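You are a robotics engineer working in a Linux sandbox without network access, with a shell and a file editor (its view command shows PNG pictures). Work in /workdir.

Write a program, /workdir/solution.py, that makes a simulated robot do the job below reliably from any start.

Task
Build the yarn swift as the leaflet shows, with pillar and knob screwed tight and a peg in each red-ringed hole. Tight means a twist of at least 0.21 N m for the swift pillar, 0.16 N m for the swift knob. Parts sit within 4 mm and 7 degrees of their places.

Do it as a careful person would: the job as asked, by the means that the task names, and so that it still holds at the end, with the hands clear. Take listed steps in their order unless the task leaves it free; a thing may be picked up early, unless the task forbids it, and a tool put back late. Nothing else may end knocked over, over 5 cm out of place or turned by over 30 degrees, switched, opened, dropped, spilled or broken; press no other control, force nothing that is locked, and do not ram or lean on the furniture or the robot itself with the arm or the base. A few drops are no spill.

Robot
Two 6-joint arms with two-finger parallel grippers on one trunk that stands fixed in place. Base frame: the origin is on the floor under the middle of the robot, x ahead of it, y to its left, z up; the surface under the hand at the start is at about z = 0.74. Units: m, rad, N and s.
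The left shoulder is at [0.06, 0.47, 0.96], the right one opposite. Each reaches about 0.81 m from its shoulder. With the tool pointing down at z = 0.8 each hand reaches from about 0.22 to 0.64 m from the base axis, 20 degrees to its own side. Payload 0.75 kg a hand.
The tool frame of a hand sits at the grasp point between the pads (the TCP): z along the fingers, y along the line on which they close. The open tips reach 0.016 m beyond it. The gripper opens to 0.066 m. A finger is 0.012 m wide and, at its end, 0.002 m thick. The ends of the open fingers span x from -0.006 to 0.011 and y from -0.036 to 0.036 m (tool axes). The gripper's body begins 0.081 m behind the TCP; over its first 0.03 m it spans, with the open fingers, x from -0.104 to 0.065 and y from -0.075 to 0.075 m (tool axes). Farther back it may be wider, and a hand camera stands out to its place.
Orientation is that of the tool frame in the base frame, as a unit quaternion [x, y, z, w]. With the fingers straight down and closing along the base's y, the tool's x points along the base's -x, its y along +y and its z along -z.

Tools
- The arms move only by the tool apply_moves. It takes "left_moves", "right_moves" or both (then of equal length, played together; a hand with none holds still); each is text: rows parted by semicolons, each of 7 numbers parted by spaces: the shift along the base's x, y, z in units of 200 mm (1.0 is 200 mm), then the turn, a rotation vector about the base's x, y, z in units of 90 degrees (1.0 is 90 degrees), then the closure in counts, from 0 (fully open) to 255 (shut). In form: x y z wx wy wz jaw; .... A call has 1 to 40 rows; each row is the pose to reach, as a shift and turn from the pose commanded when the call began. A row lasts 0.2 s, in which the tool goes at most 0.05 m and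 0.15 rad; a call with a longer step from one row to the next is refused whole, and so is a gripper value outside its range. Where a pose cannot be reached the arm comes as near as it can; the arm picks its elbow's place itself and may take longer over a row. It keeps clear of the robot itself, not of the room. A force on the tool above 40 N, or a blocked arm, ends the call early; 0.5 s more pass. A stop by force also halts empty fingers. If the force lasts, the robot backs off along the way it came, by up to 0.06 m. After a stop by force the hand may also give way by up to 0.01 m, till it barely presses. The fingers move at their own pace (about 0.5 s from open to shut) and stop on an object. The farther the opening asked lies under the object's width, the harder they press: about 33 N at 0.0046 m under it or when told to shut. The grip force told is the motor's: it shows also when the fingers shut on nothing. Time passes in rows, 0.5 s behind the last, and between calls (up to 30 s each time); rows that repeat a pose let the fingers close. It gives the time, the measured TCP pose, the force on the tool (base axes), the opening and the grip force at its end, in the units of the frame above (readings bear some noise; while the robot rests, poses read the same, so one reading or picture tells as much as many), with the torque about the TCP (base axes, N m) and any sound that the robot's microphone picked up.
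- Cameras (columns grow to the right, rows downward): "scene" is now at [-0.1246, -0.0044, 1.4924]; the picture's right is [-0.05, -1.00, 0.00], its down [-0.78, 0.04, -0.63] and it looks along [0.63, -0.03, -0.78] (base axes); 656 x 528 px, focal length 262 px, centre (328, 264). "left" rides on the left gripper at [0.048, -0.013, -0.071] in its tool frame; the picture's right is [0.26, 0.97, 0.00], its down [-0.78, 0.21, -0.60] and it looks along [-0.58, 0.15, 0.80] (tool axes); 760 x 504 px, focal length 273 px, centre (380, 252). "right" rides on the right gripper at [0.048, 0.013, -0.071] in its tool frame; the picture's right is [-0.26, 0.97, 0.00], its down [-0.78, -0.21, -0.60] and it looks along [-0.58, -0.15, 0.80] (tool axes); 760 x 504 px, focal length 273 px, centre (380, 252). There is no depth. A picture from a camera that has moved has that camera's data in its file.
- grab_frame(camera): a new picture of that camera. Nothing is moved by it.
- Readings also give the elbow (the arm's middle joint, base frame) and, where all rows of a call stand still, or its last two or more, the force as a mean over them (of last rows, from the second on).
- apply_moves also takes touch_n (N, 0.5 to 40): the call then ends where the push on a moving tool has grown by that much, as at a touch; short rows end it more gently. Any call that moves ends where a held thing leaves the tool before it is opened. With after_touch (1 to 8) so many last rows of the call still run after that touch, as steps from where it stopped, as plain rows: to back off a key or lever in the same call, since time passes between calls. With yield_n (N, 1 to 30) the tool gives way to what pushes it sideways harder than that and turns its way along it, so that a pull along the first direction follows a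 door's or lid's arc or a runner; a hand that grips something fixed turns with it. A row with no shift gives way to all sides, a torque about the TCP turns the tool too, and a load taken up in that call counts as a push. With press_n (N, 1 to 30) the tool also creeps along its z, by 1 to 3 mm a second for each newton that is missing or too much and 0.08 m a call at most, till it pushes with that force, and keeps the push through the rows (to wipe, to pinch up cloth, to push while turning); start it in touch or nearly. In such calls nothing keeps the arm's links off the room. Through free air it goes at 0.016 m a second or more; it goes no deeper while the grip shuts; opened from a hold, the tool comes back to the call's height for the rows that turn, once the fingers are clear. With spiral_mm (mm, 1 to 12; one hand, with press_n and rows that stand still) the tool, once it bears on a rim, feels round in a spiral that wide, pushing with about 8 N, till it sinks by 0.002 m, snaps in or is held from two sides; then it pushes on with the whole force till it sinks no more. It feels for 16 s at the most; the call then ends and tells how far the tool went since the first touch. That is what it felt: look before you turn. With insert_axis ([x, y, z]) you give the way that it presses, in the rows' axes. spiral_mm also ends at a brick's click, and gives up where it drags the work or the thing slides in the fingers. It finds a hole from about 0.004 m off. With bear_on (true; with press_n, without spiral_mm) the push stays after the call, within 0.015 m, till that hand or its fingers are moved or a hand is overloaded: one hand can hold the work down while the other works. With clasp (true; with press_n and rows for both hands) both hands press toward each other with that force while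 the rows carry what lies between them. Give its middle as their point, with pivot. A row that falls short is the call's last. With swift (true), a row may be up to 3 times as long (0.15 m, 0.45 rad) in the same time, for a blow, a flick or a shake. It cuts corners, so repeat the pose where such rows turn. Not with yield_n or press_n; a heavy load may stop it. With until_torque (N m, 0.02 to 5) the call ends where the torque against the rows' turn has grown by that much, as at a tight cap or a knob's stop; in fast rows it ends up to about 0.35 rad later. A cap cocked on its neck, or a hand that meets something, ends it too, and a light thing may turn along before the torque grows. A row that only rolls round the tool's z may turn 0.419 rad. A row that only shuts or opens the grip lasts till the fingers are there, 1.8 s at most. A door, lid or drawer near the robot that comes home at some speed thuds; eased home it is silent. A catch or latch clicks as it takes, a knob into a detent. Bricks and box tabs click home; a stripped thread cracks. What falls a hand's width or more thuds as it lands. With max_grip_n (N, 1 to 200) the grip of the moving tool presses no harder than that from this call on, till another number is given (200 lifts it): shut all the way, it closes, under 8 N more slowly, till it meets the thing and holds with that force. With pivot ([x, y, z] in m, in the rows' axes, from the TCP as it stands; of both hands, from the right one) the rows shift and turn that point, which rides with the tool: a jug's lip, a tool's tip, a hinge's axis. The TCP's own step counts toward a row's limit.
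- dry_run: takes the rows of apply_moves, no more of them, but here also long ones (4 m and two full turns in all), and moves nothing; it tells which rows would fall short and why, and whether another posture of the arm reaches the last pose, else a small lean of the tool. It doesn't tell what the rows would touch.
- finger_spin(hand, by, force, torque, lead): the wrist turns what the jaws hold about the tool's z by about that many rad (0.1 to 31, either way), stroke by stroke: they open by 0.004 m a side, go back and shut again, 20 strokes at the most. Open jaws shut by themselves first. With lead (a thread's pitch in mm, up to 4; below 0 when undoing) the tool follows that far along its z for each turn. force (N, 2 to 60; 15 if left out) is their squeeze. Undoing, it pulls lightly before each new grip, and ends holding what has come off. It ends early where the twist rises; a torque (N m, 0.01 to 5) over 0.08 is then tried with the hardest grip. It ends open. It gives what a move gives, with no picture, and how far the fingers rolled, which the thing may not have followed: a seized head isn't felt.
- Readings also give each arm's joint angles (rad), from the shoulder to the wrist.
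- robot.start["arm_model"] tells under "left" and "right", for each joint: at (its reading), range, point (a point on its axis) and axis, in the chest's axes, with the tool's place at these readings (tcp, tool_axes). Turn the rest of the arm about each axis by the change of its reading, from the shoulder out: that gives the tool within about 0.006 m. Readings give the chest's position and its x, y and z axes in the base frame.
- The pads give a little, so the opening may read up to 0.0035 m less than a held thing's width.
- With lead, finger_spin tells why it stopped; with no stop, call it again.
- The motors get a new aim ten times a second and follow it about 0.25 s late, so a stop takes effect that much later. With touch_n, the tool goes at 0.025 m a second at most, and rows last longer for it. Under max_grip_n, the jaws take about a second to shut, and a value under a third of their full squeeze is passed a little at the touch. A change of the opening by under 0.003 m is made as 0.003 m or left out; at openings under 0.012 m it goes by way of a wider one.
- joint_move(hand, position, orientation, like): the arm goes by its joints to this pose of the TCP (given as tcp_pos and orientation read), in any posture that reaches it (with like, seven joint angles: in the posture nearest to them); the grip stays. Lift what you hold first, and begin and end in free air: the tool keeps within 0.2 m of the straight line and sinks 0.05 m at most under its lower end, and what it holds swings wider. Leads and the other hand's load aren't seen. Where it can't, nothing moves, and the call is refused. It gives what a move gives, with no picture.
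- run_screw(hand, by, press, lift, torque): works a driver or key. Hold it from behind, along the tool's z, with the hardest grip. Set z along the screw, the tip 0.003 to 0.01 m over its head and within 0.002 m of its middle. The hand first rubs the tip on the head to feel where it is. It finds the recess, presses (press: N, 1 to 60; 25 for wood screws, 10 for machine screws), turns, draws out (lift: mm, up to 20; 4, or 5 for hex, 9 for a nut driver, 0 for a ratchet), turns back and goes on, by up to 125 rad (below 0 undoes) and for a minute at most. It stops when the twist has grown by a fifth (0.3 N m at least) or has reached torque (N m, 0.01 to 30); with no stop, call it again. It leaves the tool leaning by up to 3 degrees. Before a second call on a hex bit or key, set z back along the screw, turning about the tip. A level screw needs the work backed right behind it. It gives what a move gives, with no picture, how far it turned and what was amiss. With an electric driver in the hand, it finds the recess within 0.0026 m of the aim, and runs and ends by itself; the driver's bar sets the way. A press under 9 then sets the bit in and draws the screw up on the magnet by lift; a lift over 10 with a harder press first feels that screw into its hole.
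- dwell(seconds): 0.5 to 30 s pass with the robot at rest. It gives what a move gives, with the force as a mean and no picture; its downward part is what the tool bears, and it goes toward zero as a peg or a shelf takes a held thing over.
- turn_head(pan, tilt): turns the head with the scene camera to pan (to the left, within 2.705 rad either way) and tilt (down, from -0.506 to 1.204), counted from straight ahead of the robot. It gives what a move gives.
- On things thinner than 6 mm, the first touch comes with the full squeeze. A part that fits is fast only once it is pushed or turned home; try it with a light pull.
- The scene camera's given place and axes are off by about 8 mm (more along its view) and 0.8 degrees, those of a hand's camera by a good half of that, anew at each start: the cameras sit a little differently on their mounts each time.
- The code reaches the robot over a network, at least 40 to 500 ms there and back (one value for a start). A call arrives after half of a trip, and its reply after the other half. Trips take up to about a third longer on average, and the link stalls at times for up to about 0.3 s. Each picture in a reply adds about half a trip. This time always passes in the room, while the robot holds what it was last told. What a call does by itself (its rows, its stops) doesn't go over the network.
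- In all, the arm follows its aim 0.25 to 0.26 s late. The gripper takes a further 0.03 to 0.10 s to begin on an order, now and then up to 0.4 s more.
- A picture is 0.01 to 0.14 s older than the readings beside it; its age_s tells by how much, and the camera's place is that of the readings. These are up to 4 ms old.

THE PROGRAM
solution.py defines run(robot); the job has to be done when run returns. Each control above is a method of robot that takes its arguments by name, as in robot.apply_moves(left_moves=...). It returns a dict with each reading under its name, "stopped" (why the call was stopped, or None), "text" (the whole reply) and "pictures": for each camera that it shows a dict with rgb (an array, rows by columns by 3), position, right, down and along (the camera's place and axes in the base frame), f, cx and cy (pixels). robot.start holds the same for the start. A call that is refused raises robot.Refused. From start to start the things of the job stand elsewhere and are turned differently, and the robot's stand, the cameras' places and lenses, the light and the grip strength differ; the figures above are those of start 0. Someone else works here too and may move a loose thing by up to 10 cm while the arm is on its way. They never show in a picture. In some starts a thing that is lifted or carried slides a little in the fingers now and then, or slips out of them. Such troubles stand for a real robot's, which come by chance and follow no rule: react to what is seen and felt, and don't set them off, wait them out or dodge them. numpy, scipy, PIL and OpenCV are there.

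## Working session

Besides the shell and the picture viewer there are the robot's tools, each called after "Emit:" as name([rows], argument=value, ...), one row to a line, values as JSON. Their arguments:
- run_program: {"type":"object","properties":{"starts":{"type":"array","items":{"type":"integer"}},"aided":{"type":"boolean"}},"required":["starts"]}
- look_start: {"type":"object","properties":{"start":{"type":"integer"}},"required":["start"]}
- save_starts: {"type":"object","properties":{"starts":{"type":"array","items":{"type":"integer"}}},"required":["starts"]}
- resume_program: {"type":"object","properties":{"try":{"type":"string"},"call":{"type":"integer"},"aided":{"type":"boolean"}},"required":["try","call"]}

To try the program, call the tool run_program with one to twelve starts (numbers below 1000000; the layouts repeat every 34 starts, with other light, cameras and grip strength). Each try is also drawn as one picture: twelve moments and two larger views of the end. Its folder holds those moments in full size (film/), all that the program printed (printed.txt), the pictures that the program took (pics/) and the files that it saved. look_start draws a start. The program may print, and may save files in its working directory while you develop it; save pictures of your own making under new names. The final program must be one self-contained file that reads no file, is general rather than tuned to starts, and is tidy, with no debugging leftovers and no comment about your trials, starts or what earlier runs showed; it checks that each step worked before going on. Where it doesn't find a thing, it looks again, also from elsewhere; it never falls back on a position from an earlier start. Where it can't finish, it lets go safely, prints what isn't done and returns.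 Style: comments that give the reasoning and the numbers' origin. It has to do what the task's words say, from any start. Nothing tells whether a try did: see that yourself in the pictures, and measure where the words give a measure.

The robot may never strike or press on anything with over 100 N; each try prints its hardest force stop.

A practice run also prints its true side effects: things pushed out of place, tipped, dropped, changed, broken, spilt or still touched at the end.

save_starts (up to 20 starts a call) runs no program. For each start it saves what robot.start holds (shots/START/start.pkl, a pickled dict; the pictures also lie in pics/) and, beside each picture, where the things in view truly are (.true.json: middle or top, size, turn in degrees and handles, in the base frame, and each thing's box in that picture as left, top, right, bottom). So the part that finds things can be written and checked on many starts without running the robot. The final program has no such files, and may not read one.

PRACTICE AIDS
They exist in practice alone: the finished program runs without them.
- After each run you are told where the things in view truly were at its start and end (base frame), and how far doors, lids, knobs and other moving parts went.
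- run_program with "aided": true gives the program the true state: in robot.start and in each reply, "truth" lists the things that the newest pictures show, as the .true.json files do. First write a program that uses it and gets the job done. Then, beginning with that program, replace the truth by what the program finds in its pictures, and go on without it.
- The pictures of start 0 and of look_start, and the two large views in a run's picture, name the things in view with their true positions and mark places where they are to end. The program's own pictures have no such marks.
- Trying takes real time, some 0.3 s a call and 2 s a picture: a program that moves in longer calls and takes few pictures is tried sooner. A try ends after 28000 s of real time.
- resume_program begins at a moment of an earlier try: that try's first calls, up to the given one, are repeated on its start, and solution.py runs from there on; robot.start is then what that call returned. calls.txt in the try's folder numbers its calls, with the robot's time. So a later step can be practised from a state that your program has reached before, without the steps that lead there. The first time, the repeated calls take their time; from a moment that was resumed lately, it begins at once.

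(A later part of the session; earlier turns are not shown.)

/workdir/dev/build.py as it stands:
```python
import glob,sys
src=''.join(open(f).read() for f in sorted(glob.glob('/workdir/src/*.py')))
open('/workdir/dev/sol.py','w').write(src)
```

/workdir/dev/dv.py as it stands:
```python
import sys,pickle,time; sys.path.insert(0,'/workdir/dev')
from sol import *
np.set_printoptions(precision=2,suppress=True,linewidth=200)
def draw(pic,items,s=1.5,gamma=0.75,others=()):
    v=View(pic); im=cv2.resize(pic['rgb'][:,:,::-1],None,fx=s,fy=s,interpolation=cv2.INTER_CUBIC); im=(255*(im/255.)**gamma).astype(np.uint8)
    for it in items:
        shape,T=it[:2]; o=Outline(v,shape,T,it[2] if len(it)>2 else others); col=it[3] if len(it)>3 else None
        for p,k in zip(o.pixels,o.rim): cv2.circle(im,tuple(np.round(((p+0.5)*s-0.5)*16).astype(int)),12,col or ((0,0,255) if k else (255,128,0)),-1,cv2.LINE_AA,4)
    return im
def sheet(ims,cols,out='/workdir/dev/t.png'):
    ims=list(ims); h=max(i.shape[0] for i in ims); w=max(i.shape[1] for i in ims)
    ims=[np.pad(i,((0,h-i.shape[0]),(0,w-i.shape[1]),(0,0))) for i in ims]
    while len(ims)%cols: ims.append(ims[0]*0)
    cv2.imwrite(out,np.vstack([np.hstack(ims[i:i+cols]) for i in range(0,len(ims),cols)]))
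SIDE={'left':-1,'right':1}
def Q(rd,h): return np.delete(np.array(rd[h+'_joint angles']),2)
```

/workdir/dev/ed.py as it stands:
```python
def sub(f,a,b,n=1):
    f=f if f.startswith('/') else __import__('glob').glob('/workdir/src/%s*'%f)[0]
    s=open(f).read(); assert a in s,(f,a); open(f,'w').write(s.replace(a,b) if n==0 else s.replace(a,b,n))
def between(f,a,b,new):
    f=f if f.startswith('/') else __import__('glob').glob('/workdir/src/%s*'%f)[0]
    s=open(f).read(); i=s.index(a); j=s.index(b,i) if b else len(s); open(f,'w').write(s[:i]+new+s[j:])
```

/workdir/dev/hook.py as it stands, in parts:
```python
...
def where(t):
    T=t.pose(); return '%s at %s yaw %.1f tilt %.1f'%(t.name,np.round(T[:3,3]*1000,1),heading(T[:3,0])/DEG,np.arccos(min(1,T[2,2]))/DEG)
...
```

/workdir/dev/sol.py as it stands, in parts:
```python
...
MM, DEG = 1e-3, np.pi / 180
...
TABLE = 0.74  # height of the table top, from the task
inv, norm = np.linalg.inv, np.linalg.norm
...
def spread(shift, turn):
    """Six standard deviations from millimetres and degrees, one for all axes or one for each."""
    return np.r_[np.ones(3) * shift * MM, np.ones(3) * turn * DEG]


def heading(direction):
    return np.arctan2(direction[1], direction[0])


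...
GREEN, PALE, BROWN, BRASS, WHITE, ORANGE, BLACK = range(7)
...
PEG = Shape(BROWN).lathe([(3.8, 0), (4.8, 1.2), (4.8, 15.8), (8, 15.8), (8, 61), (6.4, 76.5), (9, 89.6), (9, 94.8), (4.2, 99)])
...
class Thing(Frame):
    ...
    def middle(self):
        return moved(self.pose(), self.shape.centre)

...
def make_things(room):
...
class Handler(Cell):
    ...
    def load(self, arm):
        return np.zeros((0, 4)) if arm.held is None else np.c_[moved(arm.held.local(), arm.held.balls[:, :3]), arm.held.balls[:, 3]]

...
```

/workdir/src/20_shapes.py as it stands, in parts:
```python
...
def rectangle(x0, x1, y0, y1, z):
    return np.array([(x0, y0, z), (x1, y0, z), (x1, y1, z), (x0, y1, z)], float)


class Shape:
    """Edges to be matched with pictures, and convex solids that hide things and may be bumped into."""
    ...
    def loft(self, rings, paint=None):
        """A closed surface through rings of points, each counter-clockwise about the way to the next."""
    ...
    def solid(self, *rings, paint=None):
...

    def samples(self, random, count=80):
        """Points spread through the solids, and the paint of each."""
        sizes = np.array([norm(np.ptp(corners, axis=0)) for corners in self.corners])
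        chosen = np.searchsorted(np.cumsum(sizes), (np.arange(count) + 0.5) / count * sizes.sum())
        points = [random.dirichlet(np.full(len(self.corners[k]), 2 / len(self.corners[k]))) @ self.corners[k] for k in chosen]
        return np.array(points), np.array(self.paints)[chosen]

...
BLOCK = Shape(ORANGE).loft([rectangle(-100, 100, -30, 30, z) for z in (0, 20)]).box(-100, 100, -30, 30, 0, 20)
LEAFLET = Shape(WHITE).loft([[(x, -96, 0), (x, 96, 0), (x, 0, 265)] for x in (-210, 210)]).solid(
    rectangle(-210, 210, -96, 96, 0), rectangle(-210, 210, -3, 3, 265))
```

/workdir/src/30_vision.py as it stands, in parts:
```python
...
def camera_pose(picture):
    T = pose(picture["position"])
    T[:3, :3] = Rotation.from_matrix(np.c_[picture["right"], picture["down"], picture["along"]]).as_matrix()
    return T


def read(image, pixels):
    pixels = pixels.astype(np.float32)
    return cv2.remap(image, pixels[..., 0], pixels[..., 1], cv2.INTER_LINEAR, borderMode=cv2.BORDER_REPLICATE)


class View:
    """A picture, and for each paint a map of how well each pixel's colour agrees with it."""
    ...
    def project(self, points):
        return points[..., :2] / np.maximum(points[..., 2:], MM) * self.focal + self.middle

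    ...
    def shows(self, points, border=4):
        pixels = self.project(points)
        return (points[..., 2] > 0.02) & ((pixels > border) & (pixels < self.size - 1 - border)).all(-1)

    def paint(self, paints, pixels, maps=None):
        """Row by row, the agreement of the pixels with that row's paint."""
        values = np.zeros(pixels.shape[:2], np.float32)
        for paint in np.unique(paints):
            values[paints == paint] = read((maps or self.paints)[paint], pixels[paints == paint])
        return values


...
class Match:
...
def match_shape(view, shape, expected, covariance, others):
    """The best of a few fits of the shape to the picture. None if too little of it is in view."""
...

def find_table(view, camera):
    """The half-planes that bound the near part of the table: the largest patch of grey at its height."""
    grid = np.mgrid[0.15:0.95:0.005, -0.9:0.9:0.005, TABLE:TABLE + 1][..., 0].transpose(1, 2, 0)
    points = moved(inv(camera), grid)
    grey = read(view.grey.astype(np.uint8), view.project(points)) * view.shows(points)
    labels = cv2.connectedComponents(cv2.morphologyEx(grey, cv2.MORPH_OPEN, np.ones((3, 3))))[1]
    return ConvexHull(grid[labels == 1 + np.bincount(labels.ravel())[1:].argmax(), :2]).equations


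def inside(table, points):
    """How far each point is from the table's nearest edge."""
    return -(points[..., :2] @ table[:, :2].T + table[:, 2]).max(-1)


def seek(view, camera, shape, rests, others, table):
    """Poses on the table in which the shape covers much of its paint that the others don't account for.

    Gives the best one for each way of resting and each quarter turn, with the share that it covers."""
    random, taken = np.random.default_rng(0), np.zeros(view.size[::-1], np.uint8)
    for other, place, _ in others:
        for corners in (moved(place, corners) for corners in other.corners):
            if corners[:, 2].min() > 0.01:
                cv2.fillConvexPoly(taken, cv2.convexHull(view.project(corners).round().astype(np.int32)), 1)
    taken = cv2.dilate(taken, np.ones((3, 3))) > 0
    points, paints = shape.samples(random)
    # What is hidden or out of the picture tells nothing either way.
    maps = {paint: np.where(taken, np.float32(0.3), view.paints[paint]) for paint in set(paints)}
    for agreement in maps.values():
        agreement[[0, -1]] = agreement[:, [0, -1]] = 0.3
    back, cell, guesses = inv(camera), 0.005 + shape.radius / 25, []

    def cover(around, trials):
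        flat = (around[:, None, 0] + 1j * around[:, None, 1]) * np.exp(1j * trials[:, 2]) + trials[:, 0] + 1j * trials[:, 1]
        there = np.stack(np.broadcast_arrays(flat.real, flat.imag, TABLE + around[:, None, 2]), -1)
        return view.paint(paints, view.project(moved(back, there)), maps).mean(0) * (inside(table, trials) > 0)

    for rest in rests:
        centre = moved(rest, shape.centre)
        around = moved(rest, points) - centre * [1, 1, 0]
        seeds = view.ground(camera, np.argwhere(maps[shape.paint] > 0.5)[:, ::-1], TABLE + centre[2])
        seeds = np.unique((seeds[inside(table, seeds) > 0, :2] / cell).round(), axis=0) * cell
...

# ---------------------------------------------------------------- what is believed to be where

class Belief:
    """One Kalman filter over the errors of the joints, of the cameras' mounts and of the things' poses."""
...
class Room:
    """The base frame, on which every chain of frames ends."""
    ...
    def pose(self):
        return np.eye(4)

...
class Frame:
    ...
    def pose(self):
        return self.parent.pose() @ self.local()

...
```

View /workdir/dev/t.png

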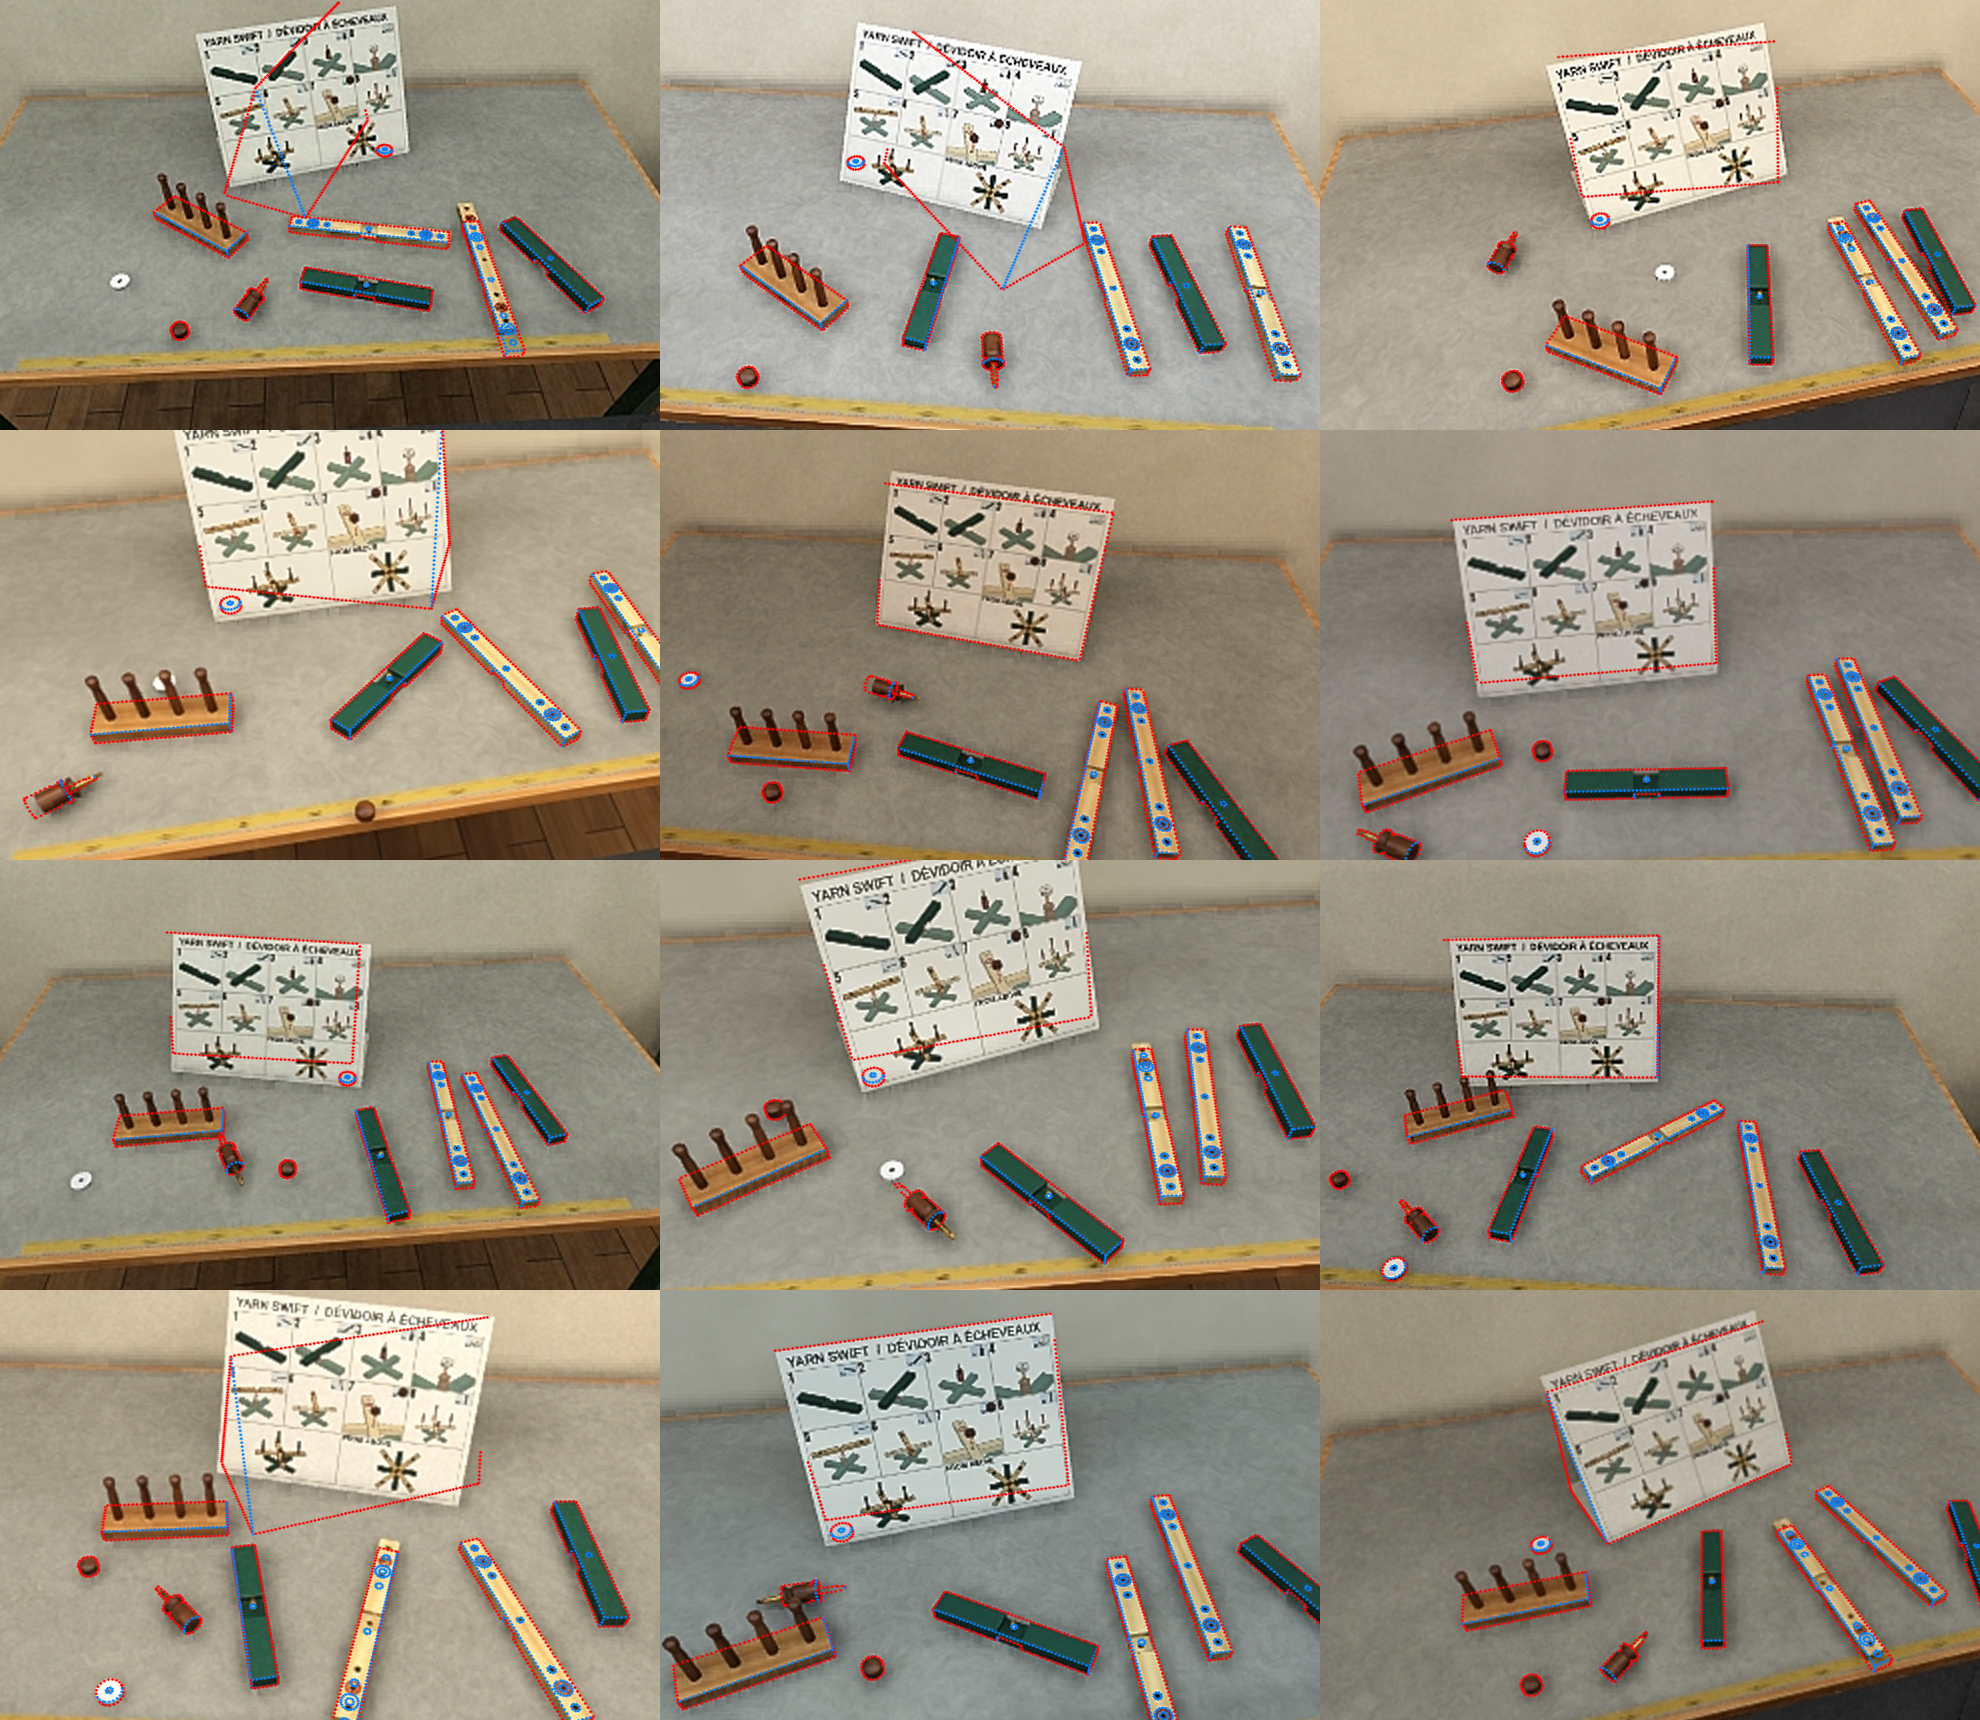

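```bash
cd /workdir/dev; export OMP_NUM_THREADS=1; python3 - <<'E'
from ed import *
between('30','def find_table(','# ---------------------------------------------------------------- what is believed','''def find_table(view, camera):
    """The half-planes that bound the near part of the table: the largest grey patch at its height, and a 15 mm rim."""
    grid = np.mgrid[0.15:0.95:0.005, -0.9:0.9:0.005, TABLE:TABLE + 1][..., 0].transpose(1, 2, 0)
    points = moved(inv(camera), grid)
    grey = read(view.grey.astype(np.uint8), view.project(points)) * view.shows(points)
    labels = cv2.connectedComponents(cv2.morphologyEx(grey, cv2.MORPH_OPEN, np.ones((3, 3))))[1]
    return ConvexHull(grid[labels == 1 + np.bincount(labels.ravel())[1:].argmax(), :2]).equations - [0, 0, 0.015]


def inside(table, points):
    """How far within the table's edges each point is."""
    return -(points[..., :2] @ table[:, :2].T + table[:, 2]).max(-1)


def accounted_for(view, camera, others, table):
    """The pixels that show one of the other shapes, the floor around the table, or the picture's border."""
    ground = view.ground(camera, np.mgrid[:view.size[0]:2, :view.size[1]:2].T.reshape(-1, 2), TABLE)
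    floor = ((inside(table, ground) < 0) & (ground[:, 0] < 0.9)).reshape((view.size[::-1] + 1) // 2)
    taken = cv2.resize(floor.astype(np.uint8), tuple(view.size.tolist()))
    taken[[0, -1]] = taken[:, [0, -1]] = 1
    for other, place, _ in others:
        for corners in (moved(place, corners) for corners in other.corners):
            if corners[:, 2].min() > 0.01:
                cv2.fillConvexPoly(taken, cv2.convexHull(view.project(corners).round().astype(np.int32)), 1)
    return cv2.dilate(taken, np.ones((3, 3))) > 0


def seek(view, camera, shape, rests, others, table):
    """Poses on the table in which the shape covers most paint of its colour that is not yet accounted for.

    Gives the best for each way of resting and each quarter turn, if more than half of it agrees."""
    random, taken = np.random.default_rng(0), accounted_for(view, camera, others, table)
    points, paints = shape.samples(random)
    # What may be hidden counts a little against a pose, bare table fully.
    maps = {paint: np.where(taken, np.float32(0.3), view.paints[paint]) for paint in set(paints)}
    back, cell, guesses = inv(camera), 0.005 + shape.radius / 25, []

    def gain(around, trials):
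        flat = (around[:, None, 0] + 1j * around[:, None, 1]) * np.exp(1j * trials[:, 2]) + trials[:, 0] + 1j * trials[:, 1]
        pixels = view.project(moved(back, np.stack(np.broadcast_arrays(flat.real, flat.imag, TABLE + around[:, None, 2]), -1)))
        u, v = (pixels - pixels.mean(0)).T
        area = np.sqrt(abs(u.var(1) * v.var(1) - (u * v).mean(1) ** 2))
        return (view.paint(paints, pixels, maps).mean(0) - 0.45) * area * (inside(table, trials) > 0)

    for rest in rests:
        centre = moved(rest, shape.centre)
        around = moved(rest, points) - centre * [1, 1, 0]
        seeds = view.ground(camera, np.argwhere(maps[shape.paint] > 0.5)[:, ::-1], TABLE + centre[2])
        seeds = np.unique((seeds[inside(table, seeds) > 0, :2] / cell).round(), axis=0) * cell
        for quarter in np.arange(4 if len(seeds) else 0) * np.pi / 2:
            trials = np.vstack([np.c_[seeds, np.full(len(seeds), quarter + yaw)] for yaw in np.arange(0, 90, 9) * DEG])
            trials = random.permutation(trials)[:6000]
            for width in (1, 0.6, 0.35, 0.2):
                best = trials[np.argsort(-gain(around, trials))[:10]]
                trials = np.vstack([best, np.repeat(best, 40, 0) + random.normal(size=(400, 3)) * width * [cell, cell, 0.1]])
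            x, y, yaw = best[0]
            guesses.append((gain(around, best[:1])[0], pose((x, y, TABLE), Z * yaw) @ pose(-centre * [1, 1, 0]) @ rest))
    most = max([0] + [value for value, _ in guesses])
    return [T for value, T in guesses if value > 0.4 * most > 0]


''')
sub('20','count=80','count=150')
E
python3 build.py; cat > t27.py <<'E'
from dv import *
D=pickle.load(open('scenes.pkl','rb')); ims=[]
for s,pic,tr in D:
    t0=time.time(); v=View(pic); C=camera_pose(pic); table=find_table(v,C); oth=[]; txt=''; items=[]
    th={t.name:t for t in make_things(Room(Belief()))}
    for n in ('leaflet','cross foot','cross foot','upper arm','upper arm','peg block','pillar','knob','bearing ring'):
        t=th[n]; g=seek(v,C,t.shape,t.rests[-1:],oth,table); res=[]
        for T in g:
            Tc=inv(C)@T; B=np.kron(np.eye(2),T[:3,:3].T); sg=3+t.shape.radius*60; cov=B@np.diag(spread((sg,sg,4),(.6,.6,5))**2)@B.T
            m=match_shape(v,t.shape,Tc,cov,oth)
            if m: res.append(m)
        if not res: txt+=' %s NONE'%n; continue
        m=max(res,key=Match.merit); txt+=' %s %d:%d/%d/%d'%(n[:3],len(g),m.support*100,m.weakest*100,m.colour*100)
        items.append((t.shape,m.T,list(oth))); oth.append((t.shape,m.T,1e-3))
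        if n=='peg block':
            for x in (-.075,-.025,.025,.075): oth.append((PEG,m.T@pose([x,0,.004]),1e-3))
    print(s,'%.1fs'%(time.time()-t0),txt,'front %.3f'%min(x for x in np.arange(.1,.5,.002) if inside(table,np.array([x,0]))>0))
    c=v.project(moved(inv(C),np.array([.56,-.04,.74]))); im=draw(pic,items,1.7,1); x,y=(c*1.7).astype(int); ims.append(im[max(0,y-240):y+150,max(0,x-310):x+310])
sheet(ims,3)
E
python3 t27.py
```

```text
0 2.6s  lea 4:87/87/85 cro 4:95/89/97 cro 4:91/74/99 upp 4:92/89/84 upp 4:89/85/85 peg 4:88/83/94 pil 4:100/94/73 kno 4:100/94/100 bea 4:89/83/94 front 0.350
1 2.9s  lea 4:86/83/68 cro 4:97/92/99 cro 4:95/91/99 upp 4:93/91/80 upp 4:93/91/79 peg 4:92/87/97 pil 4:97/85/59 kno 4:100/94/100 bea 4:82/75/98 front 0.254
2 3.2s  lea 4:84/83/79 cro 4:90/82/98 cro 4:90/61/99 upp 4:88/83/81 upp 4:88/81/88 peg 4:88/83/96 pil 4:97/92/73 kno 4:100/95/99 bea 4:86/82/94 front 0.252
3 2.9s  lea 4:73/50/85 cro 4:96/93/98 cro 2:88/80/97 upp 4:93/91/86 upp 4:87/87/81 peg 4:90/89/97 pil 4:92/86/72 kno 4:100/93/91 bea 4:52/34/85 front 0.340
4 2.2s  lea 4:91/90/86 cro 4:99/95/96 cro 4:95/88/97 upp 4:94/86/79 upp 4:90/89/86 peg 4:92/87/94 pil 4:92/87/69 kno 4:100/95/99 bea 4:77/67/91 front 0.224
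5 2.6s  lea 4:86/85/81 cro 4:95/89/96 cro 4:98/95/99 upp 4:92/90/89 upp 4:90/88/91 peg 4:98/95/96 pil 4:95/86/79 kno 4:100/93/100 bea 4:82/78/99 front 0.238
6 2.6s  lea 4:90/90/81 cro 4:96/92/93 cro 4:97/92/99 upp 4:89/86/85 upp 4:82/76/84 peg 4:91/89/95 pil 4:78/71/55 kno 4:100/93/99 bea 4:79/74/98 front 0.334
7 3.1s  lea 4:85/83/83 cro 4:97/90/99 cro 2:92/86/96 upp 4:86/82/90 upp 4:85/81/86 peg 4:95/92/96 pil 4:93/87/76 kno 4:100/92/100 bea 4:80/73/99 front 0.286
8 3.6s  lea 4:79/75/77 cro 4:86/78/96 cro 4:83/63/97 upp 4:79/78/82 upp 4:81/80/80 peg 4:94/87/95 pil 4:97/90/73 kno 4:100/94/100 bea 4:89/84/99 front 0.208
9 2.9s  lea 4:88/90/79 cro 4:97/93/99 cro 4:98/90/98 upp 4:95/94/88 upp 4:93/86/79 peg 4:96/92/98 pil 4:100/94/69 kno 4:100/94/99 bea 4:80/72/98 front 0.240
10 2.5s  lea 4:88/87/80 cro 4:99/95/99 cro 4:93/90/97 upp 4:64/64/85 upp 4:93/91/89 peg 4:93/91/98 pil 4:96/92/69 kno 4:100/95/99 bea 4:93/88/97 front 0.196
11 2.8s  lea 4:78/61/71 cro 4:97/93/98 cro 4:98/88/96 upp 4:90/89/85 upp 4:92/89/91 peg 4:88/86/98 pil 4:97/92/73 kno 4:100/95/99 bea 4:79/73/98 front 0.246
```

View /workdir/dev/t.png

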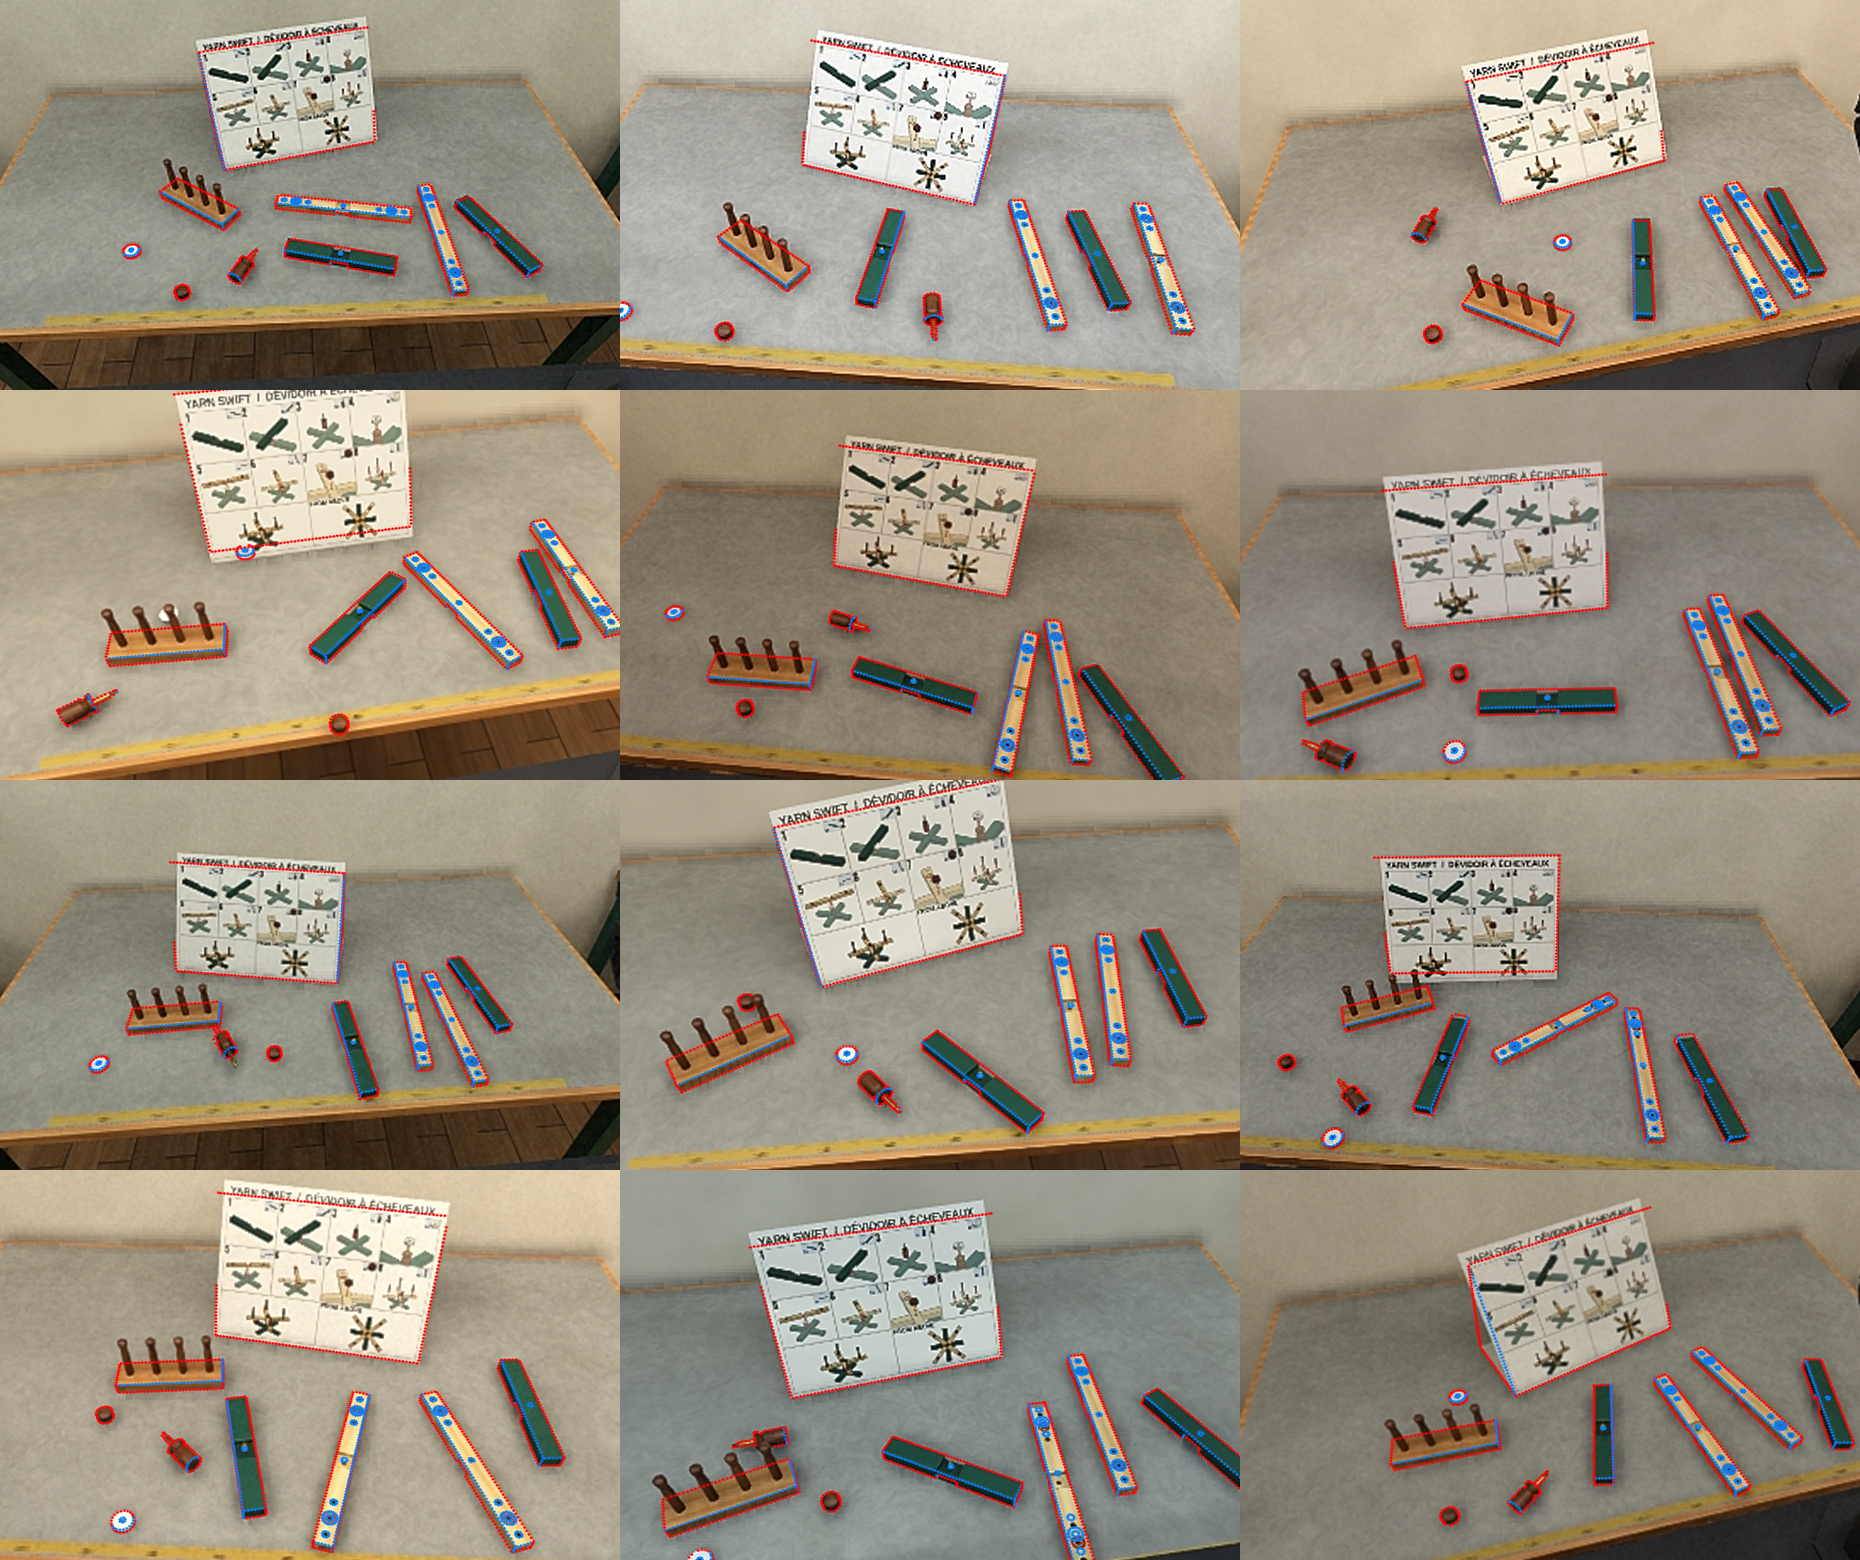

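```bash
cd /workdir/dev; export OMP_NUM_THREADS=1; python3 - <<'E'
from ed import *
between('20','LEAFLET = ','\n\n','''LEAFLET = Shape(WHITE).loft([[(x, -96, 0), (x, 96, 0), (x, 0, 279)] for x in (-210, 210)]).solid(
    rectangle(-215, 215, -104, 104, 0), rectangle(-215, 215, -10, 10, 282))''')
sub('30','''# ---------------------------------------------------------------- what is believed''','''def notch_contrast(view, shape, T):
    """How unevenly bright a bar's top is around its middle. A notch casts shade; wood grain runs along the bar."""
    top = shape.corners[1][:, 2].max()
    points = np.array([[(x, y, top) for x in np.arange(-30, 31) * MM] for y in (-0.009, 0.009)])
    return np.log(read(view.image, view.project(moved(T, points))).sum(2)).std(1).mean()


# ---------------------------------------------------------------- what is believed''')
E
python3 build.py; cat > t28.py <<'E'
from dv import *
D=pickle.load(open('scenes.pkl','rb')); ims=[]
for s,pic,tr in D:
    t0=time.time(); v=View(pic); C=camera_pose(pic); table=find_table(v,C); oth=[]; txt=''; items=[]
    th={t.name:t for t in make_things(Room(Belief()))}
    for n in ('leaflet','cross foot','cross foot','upper arm','upper arm'):
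        t=th[n]; g=seek(v,C,t.shape,t.rests[-1:],oth,table); res=[]
        for T in g:
            Tc=inv(C)@T; B=np.kron(np.eye(2),T[:3,:3].T); sg=3+t.shape.radius*60; cov=B@np.diag(spread((sg,sg,8),(.8,.8,5))**2)@B.T
            m=match_shape(v,t.shape,Tc,cov,oth)
            if m: res.append(m)
        m=max(res,key=Match.merit); oth.append((t.shape,m.T,1e-3)); p=(C@m.T)[:3,3]
        near=min(tr,key=lambda x:norm(x['centre'][:2]-p[:2])) if tr else None
        if n=='leaflet': txt+=' lea %d/%d %s %.0f'%(m.support*100,m.weakest*100,np.round(p,3),heading((C@m.T)[:3,0])/DEG)
        else: txt+='  %s %.3f (%s)'%(n[:3],notch_contrast(v,t.shape,m.T),near and 'up' if near and near['tilt']<90 else near and 'down')
    print(s,txt)
E
python3 t28.py
```

```text
Traceback (most recent call last):
  File "/workdir/dev/t28.py", line 12, in <module>
    m=max(res,key=Match.merit); oth.append((t.shape,m.T,1e-3)); p=(C@m.T)[:3,3]
ValueError: max() iterable argument is empty
```

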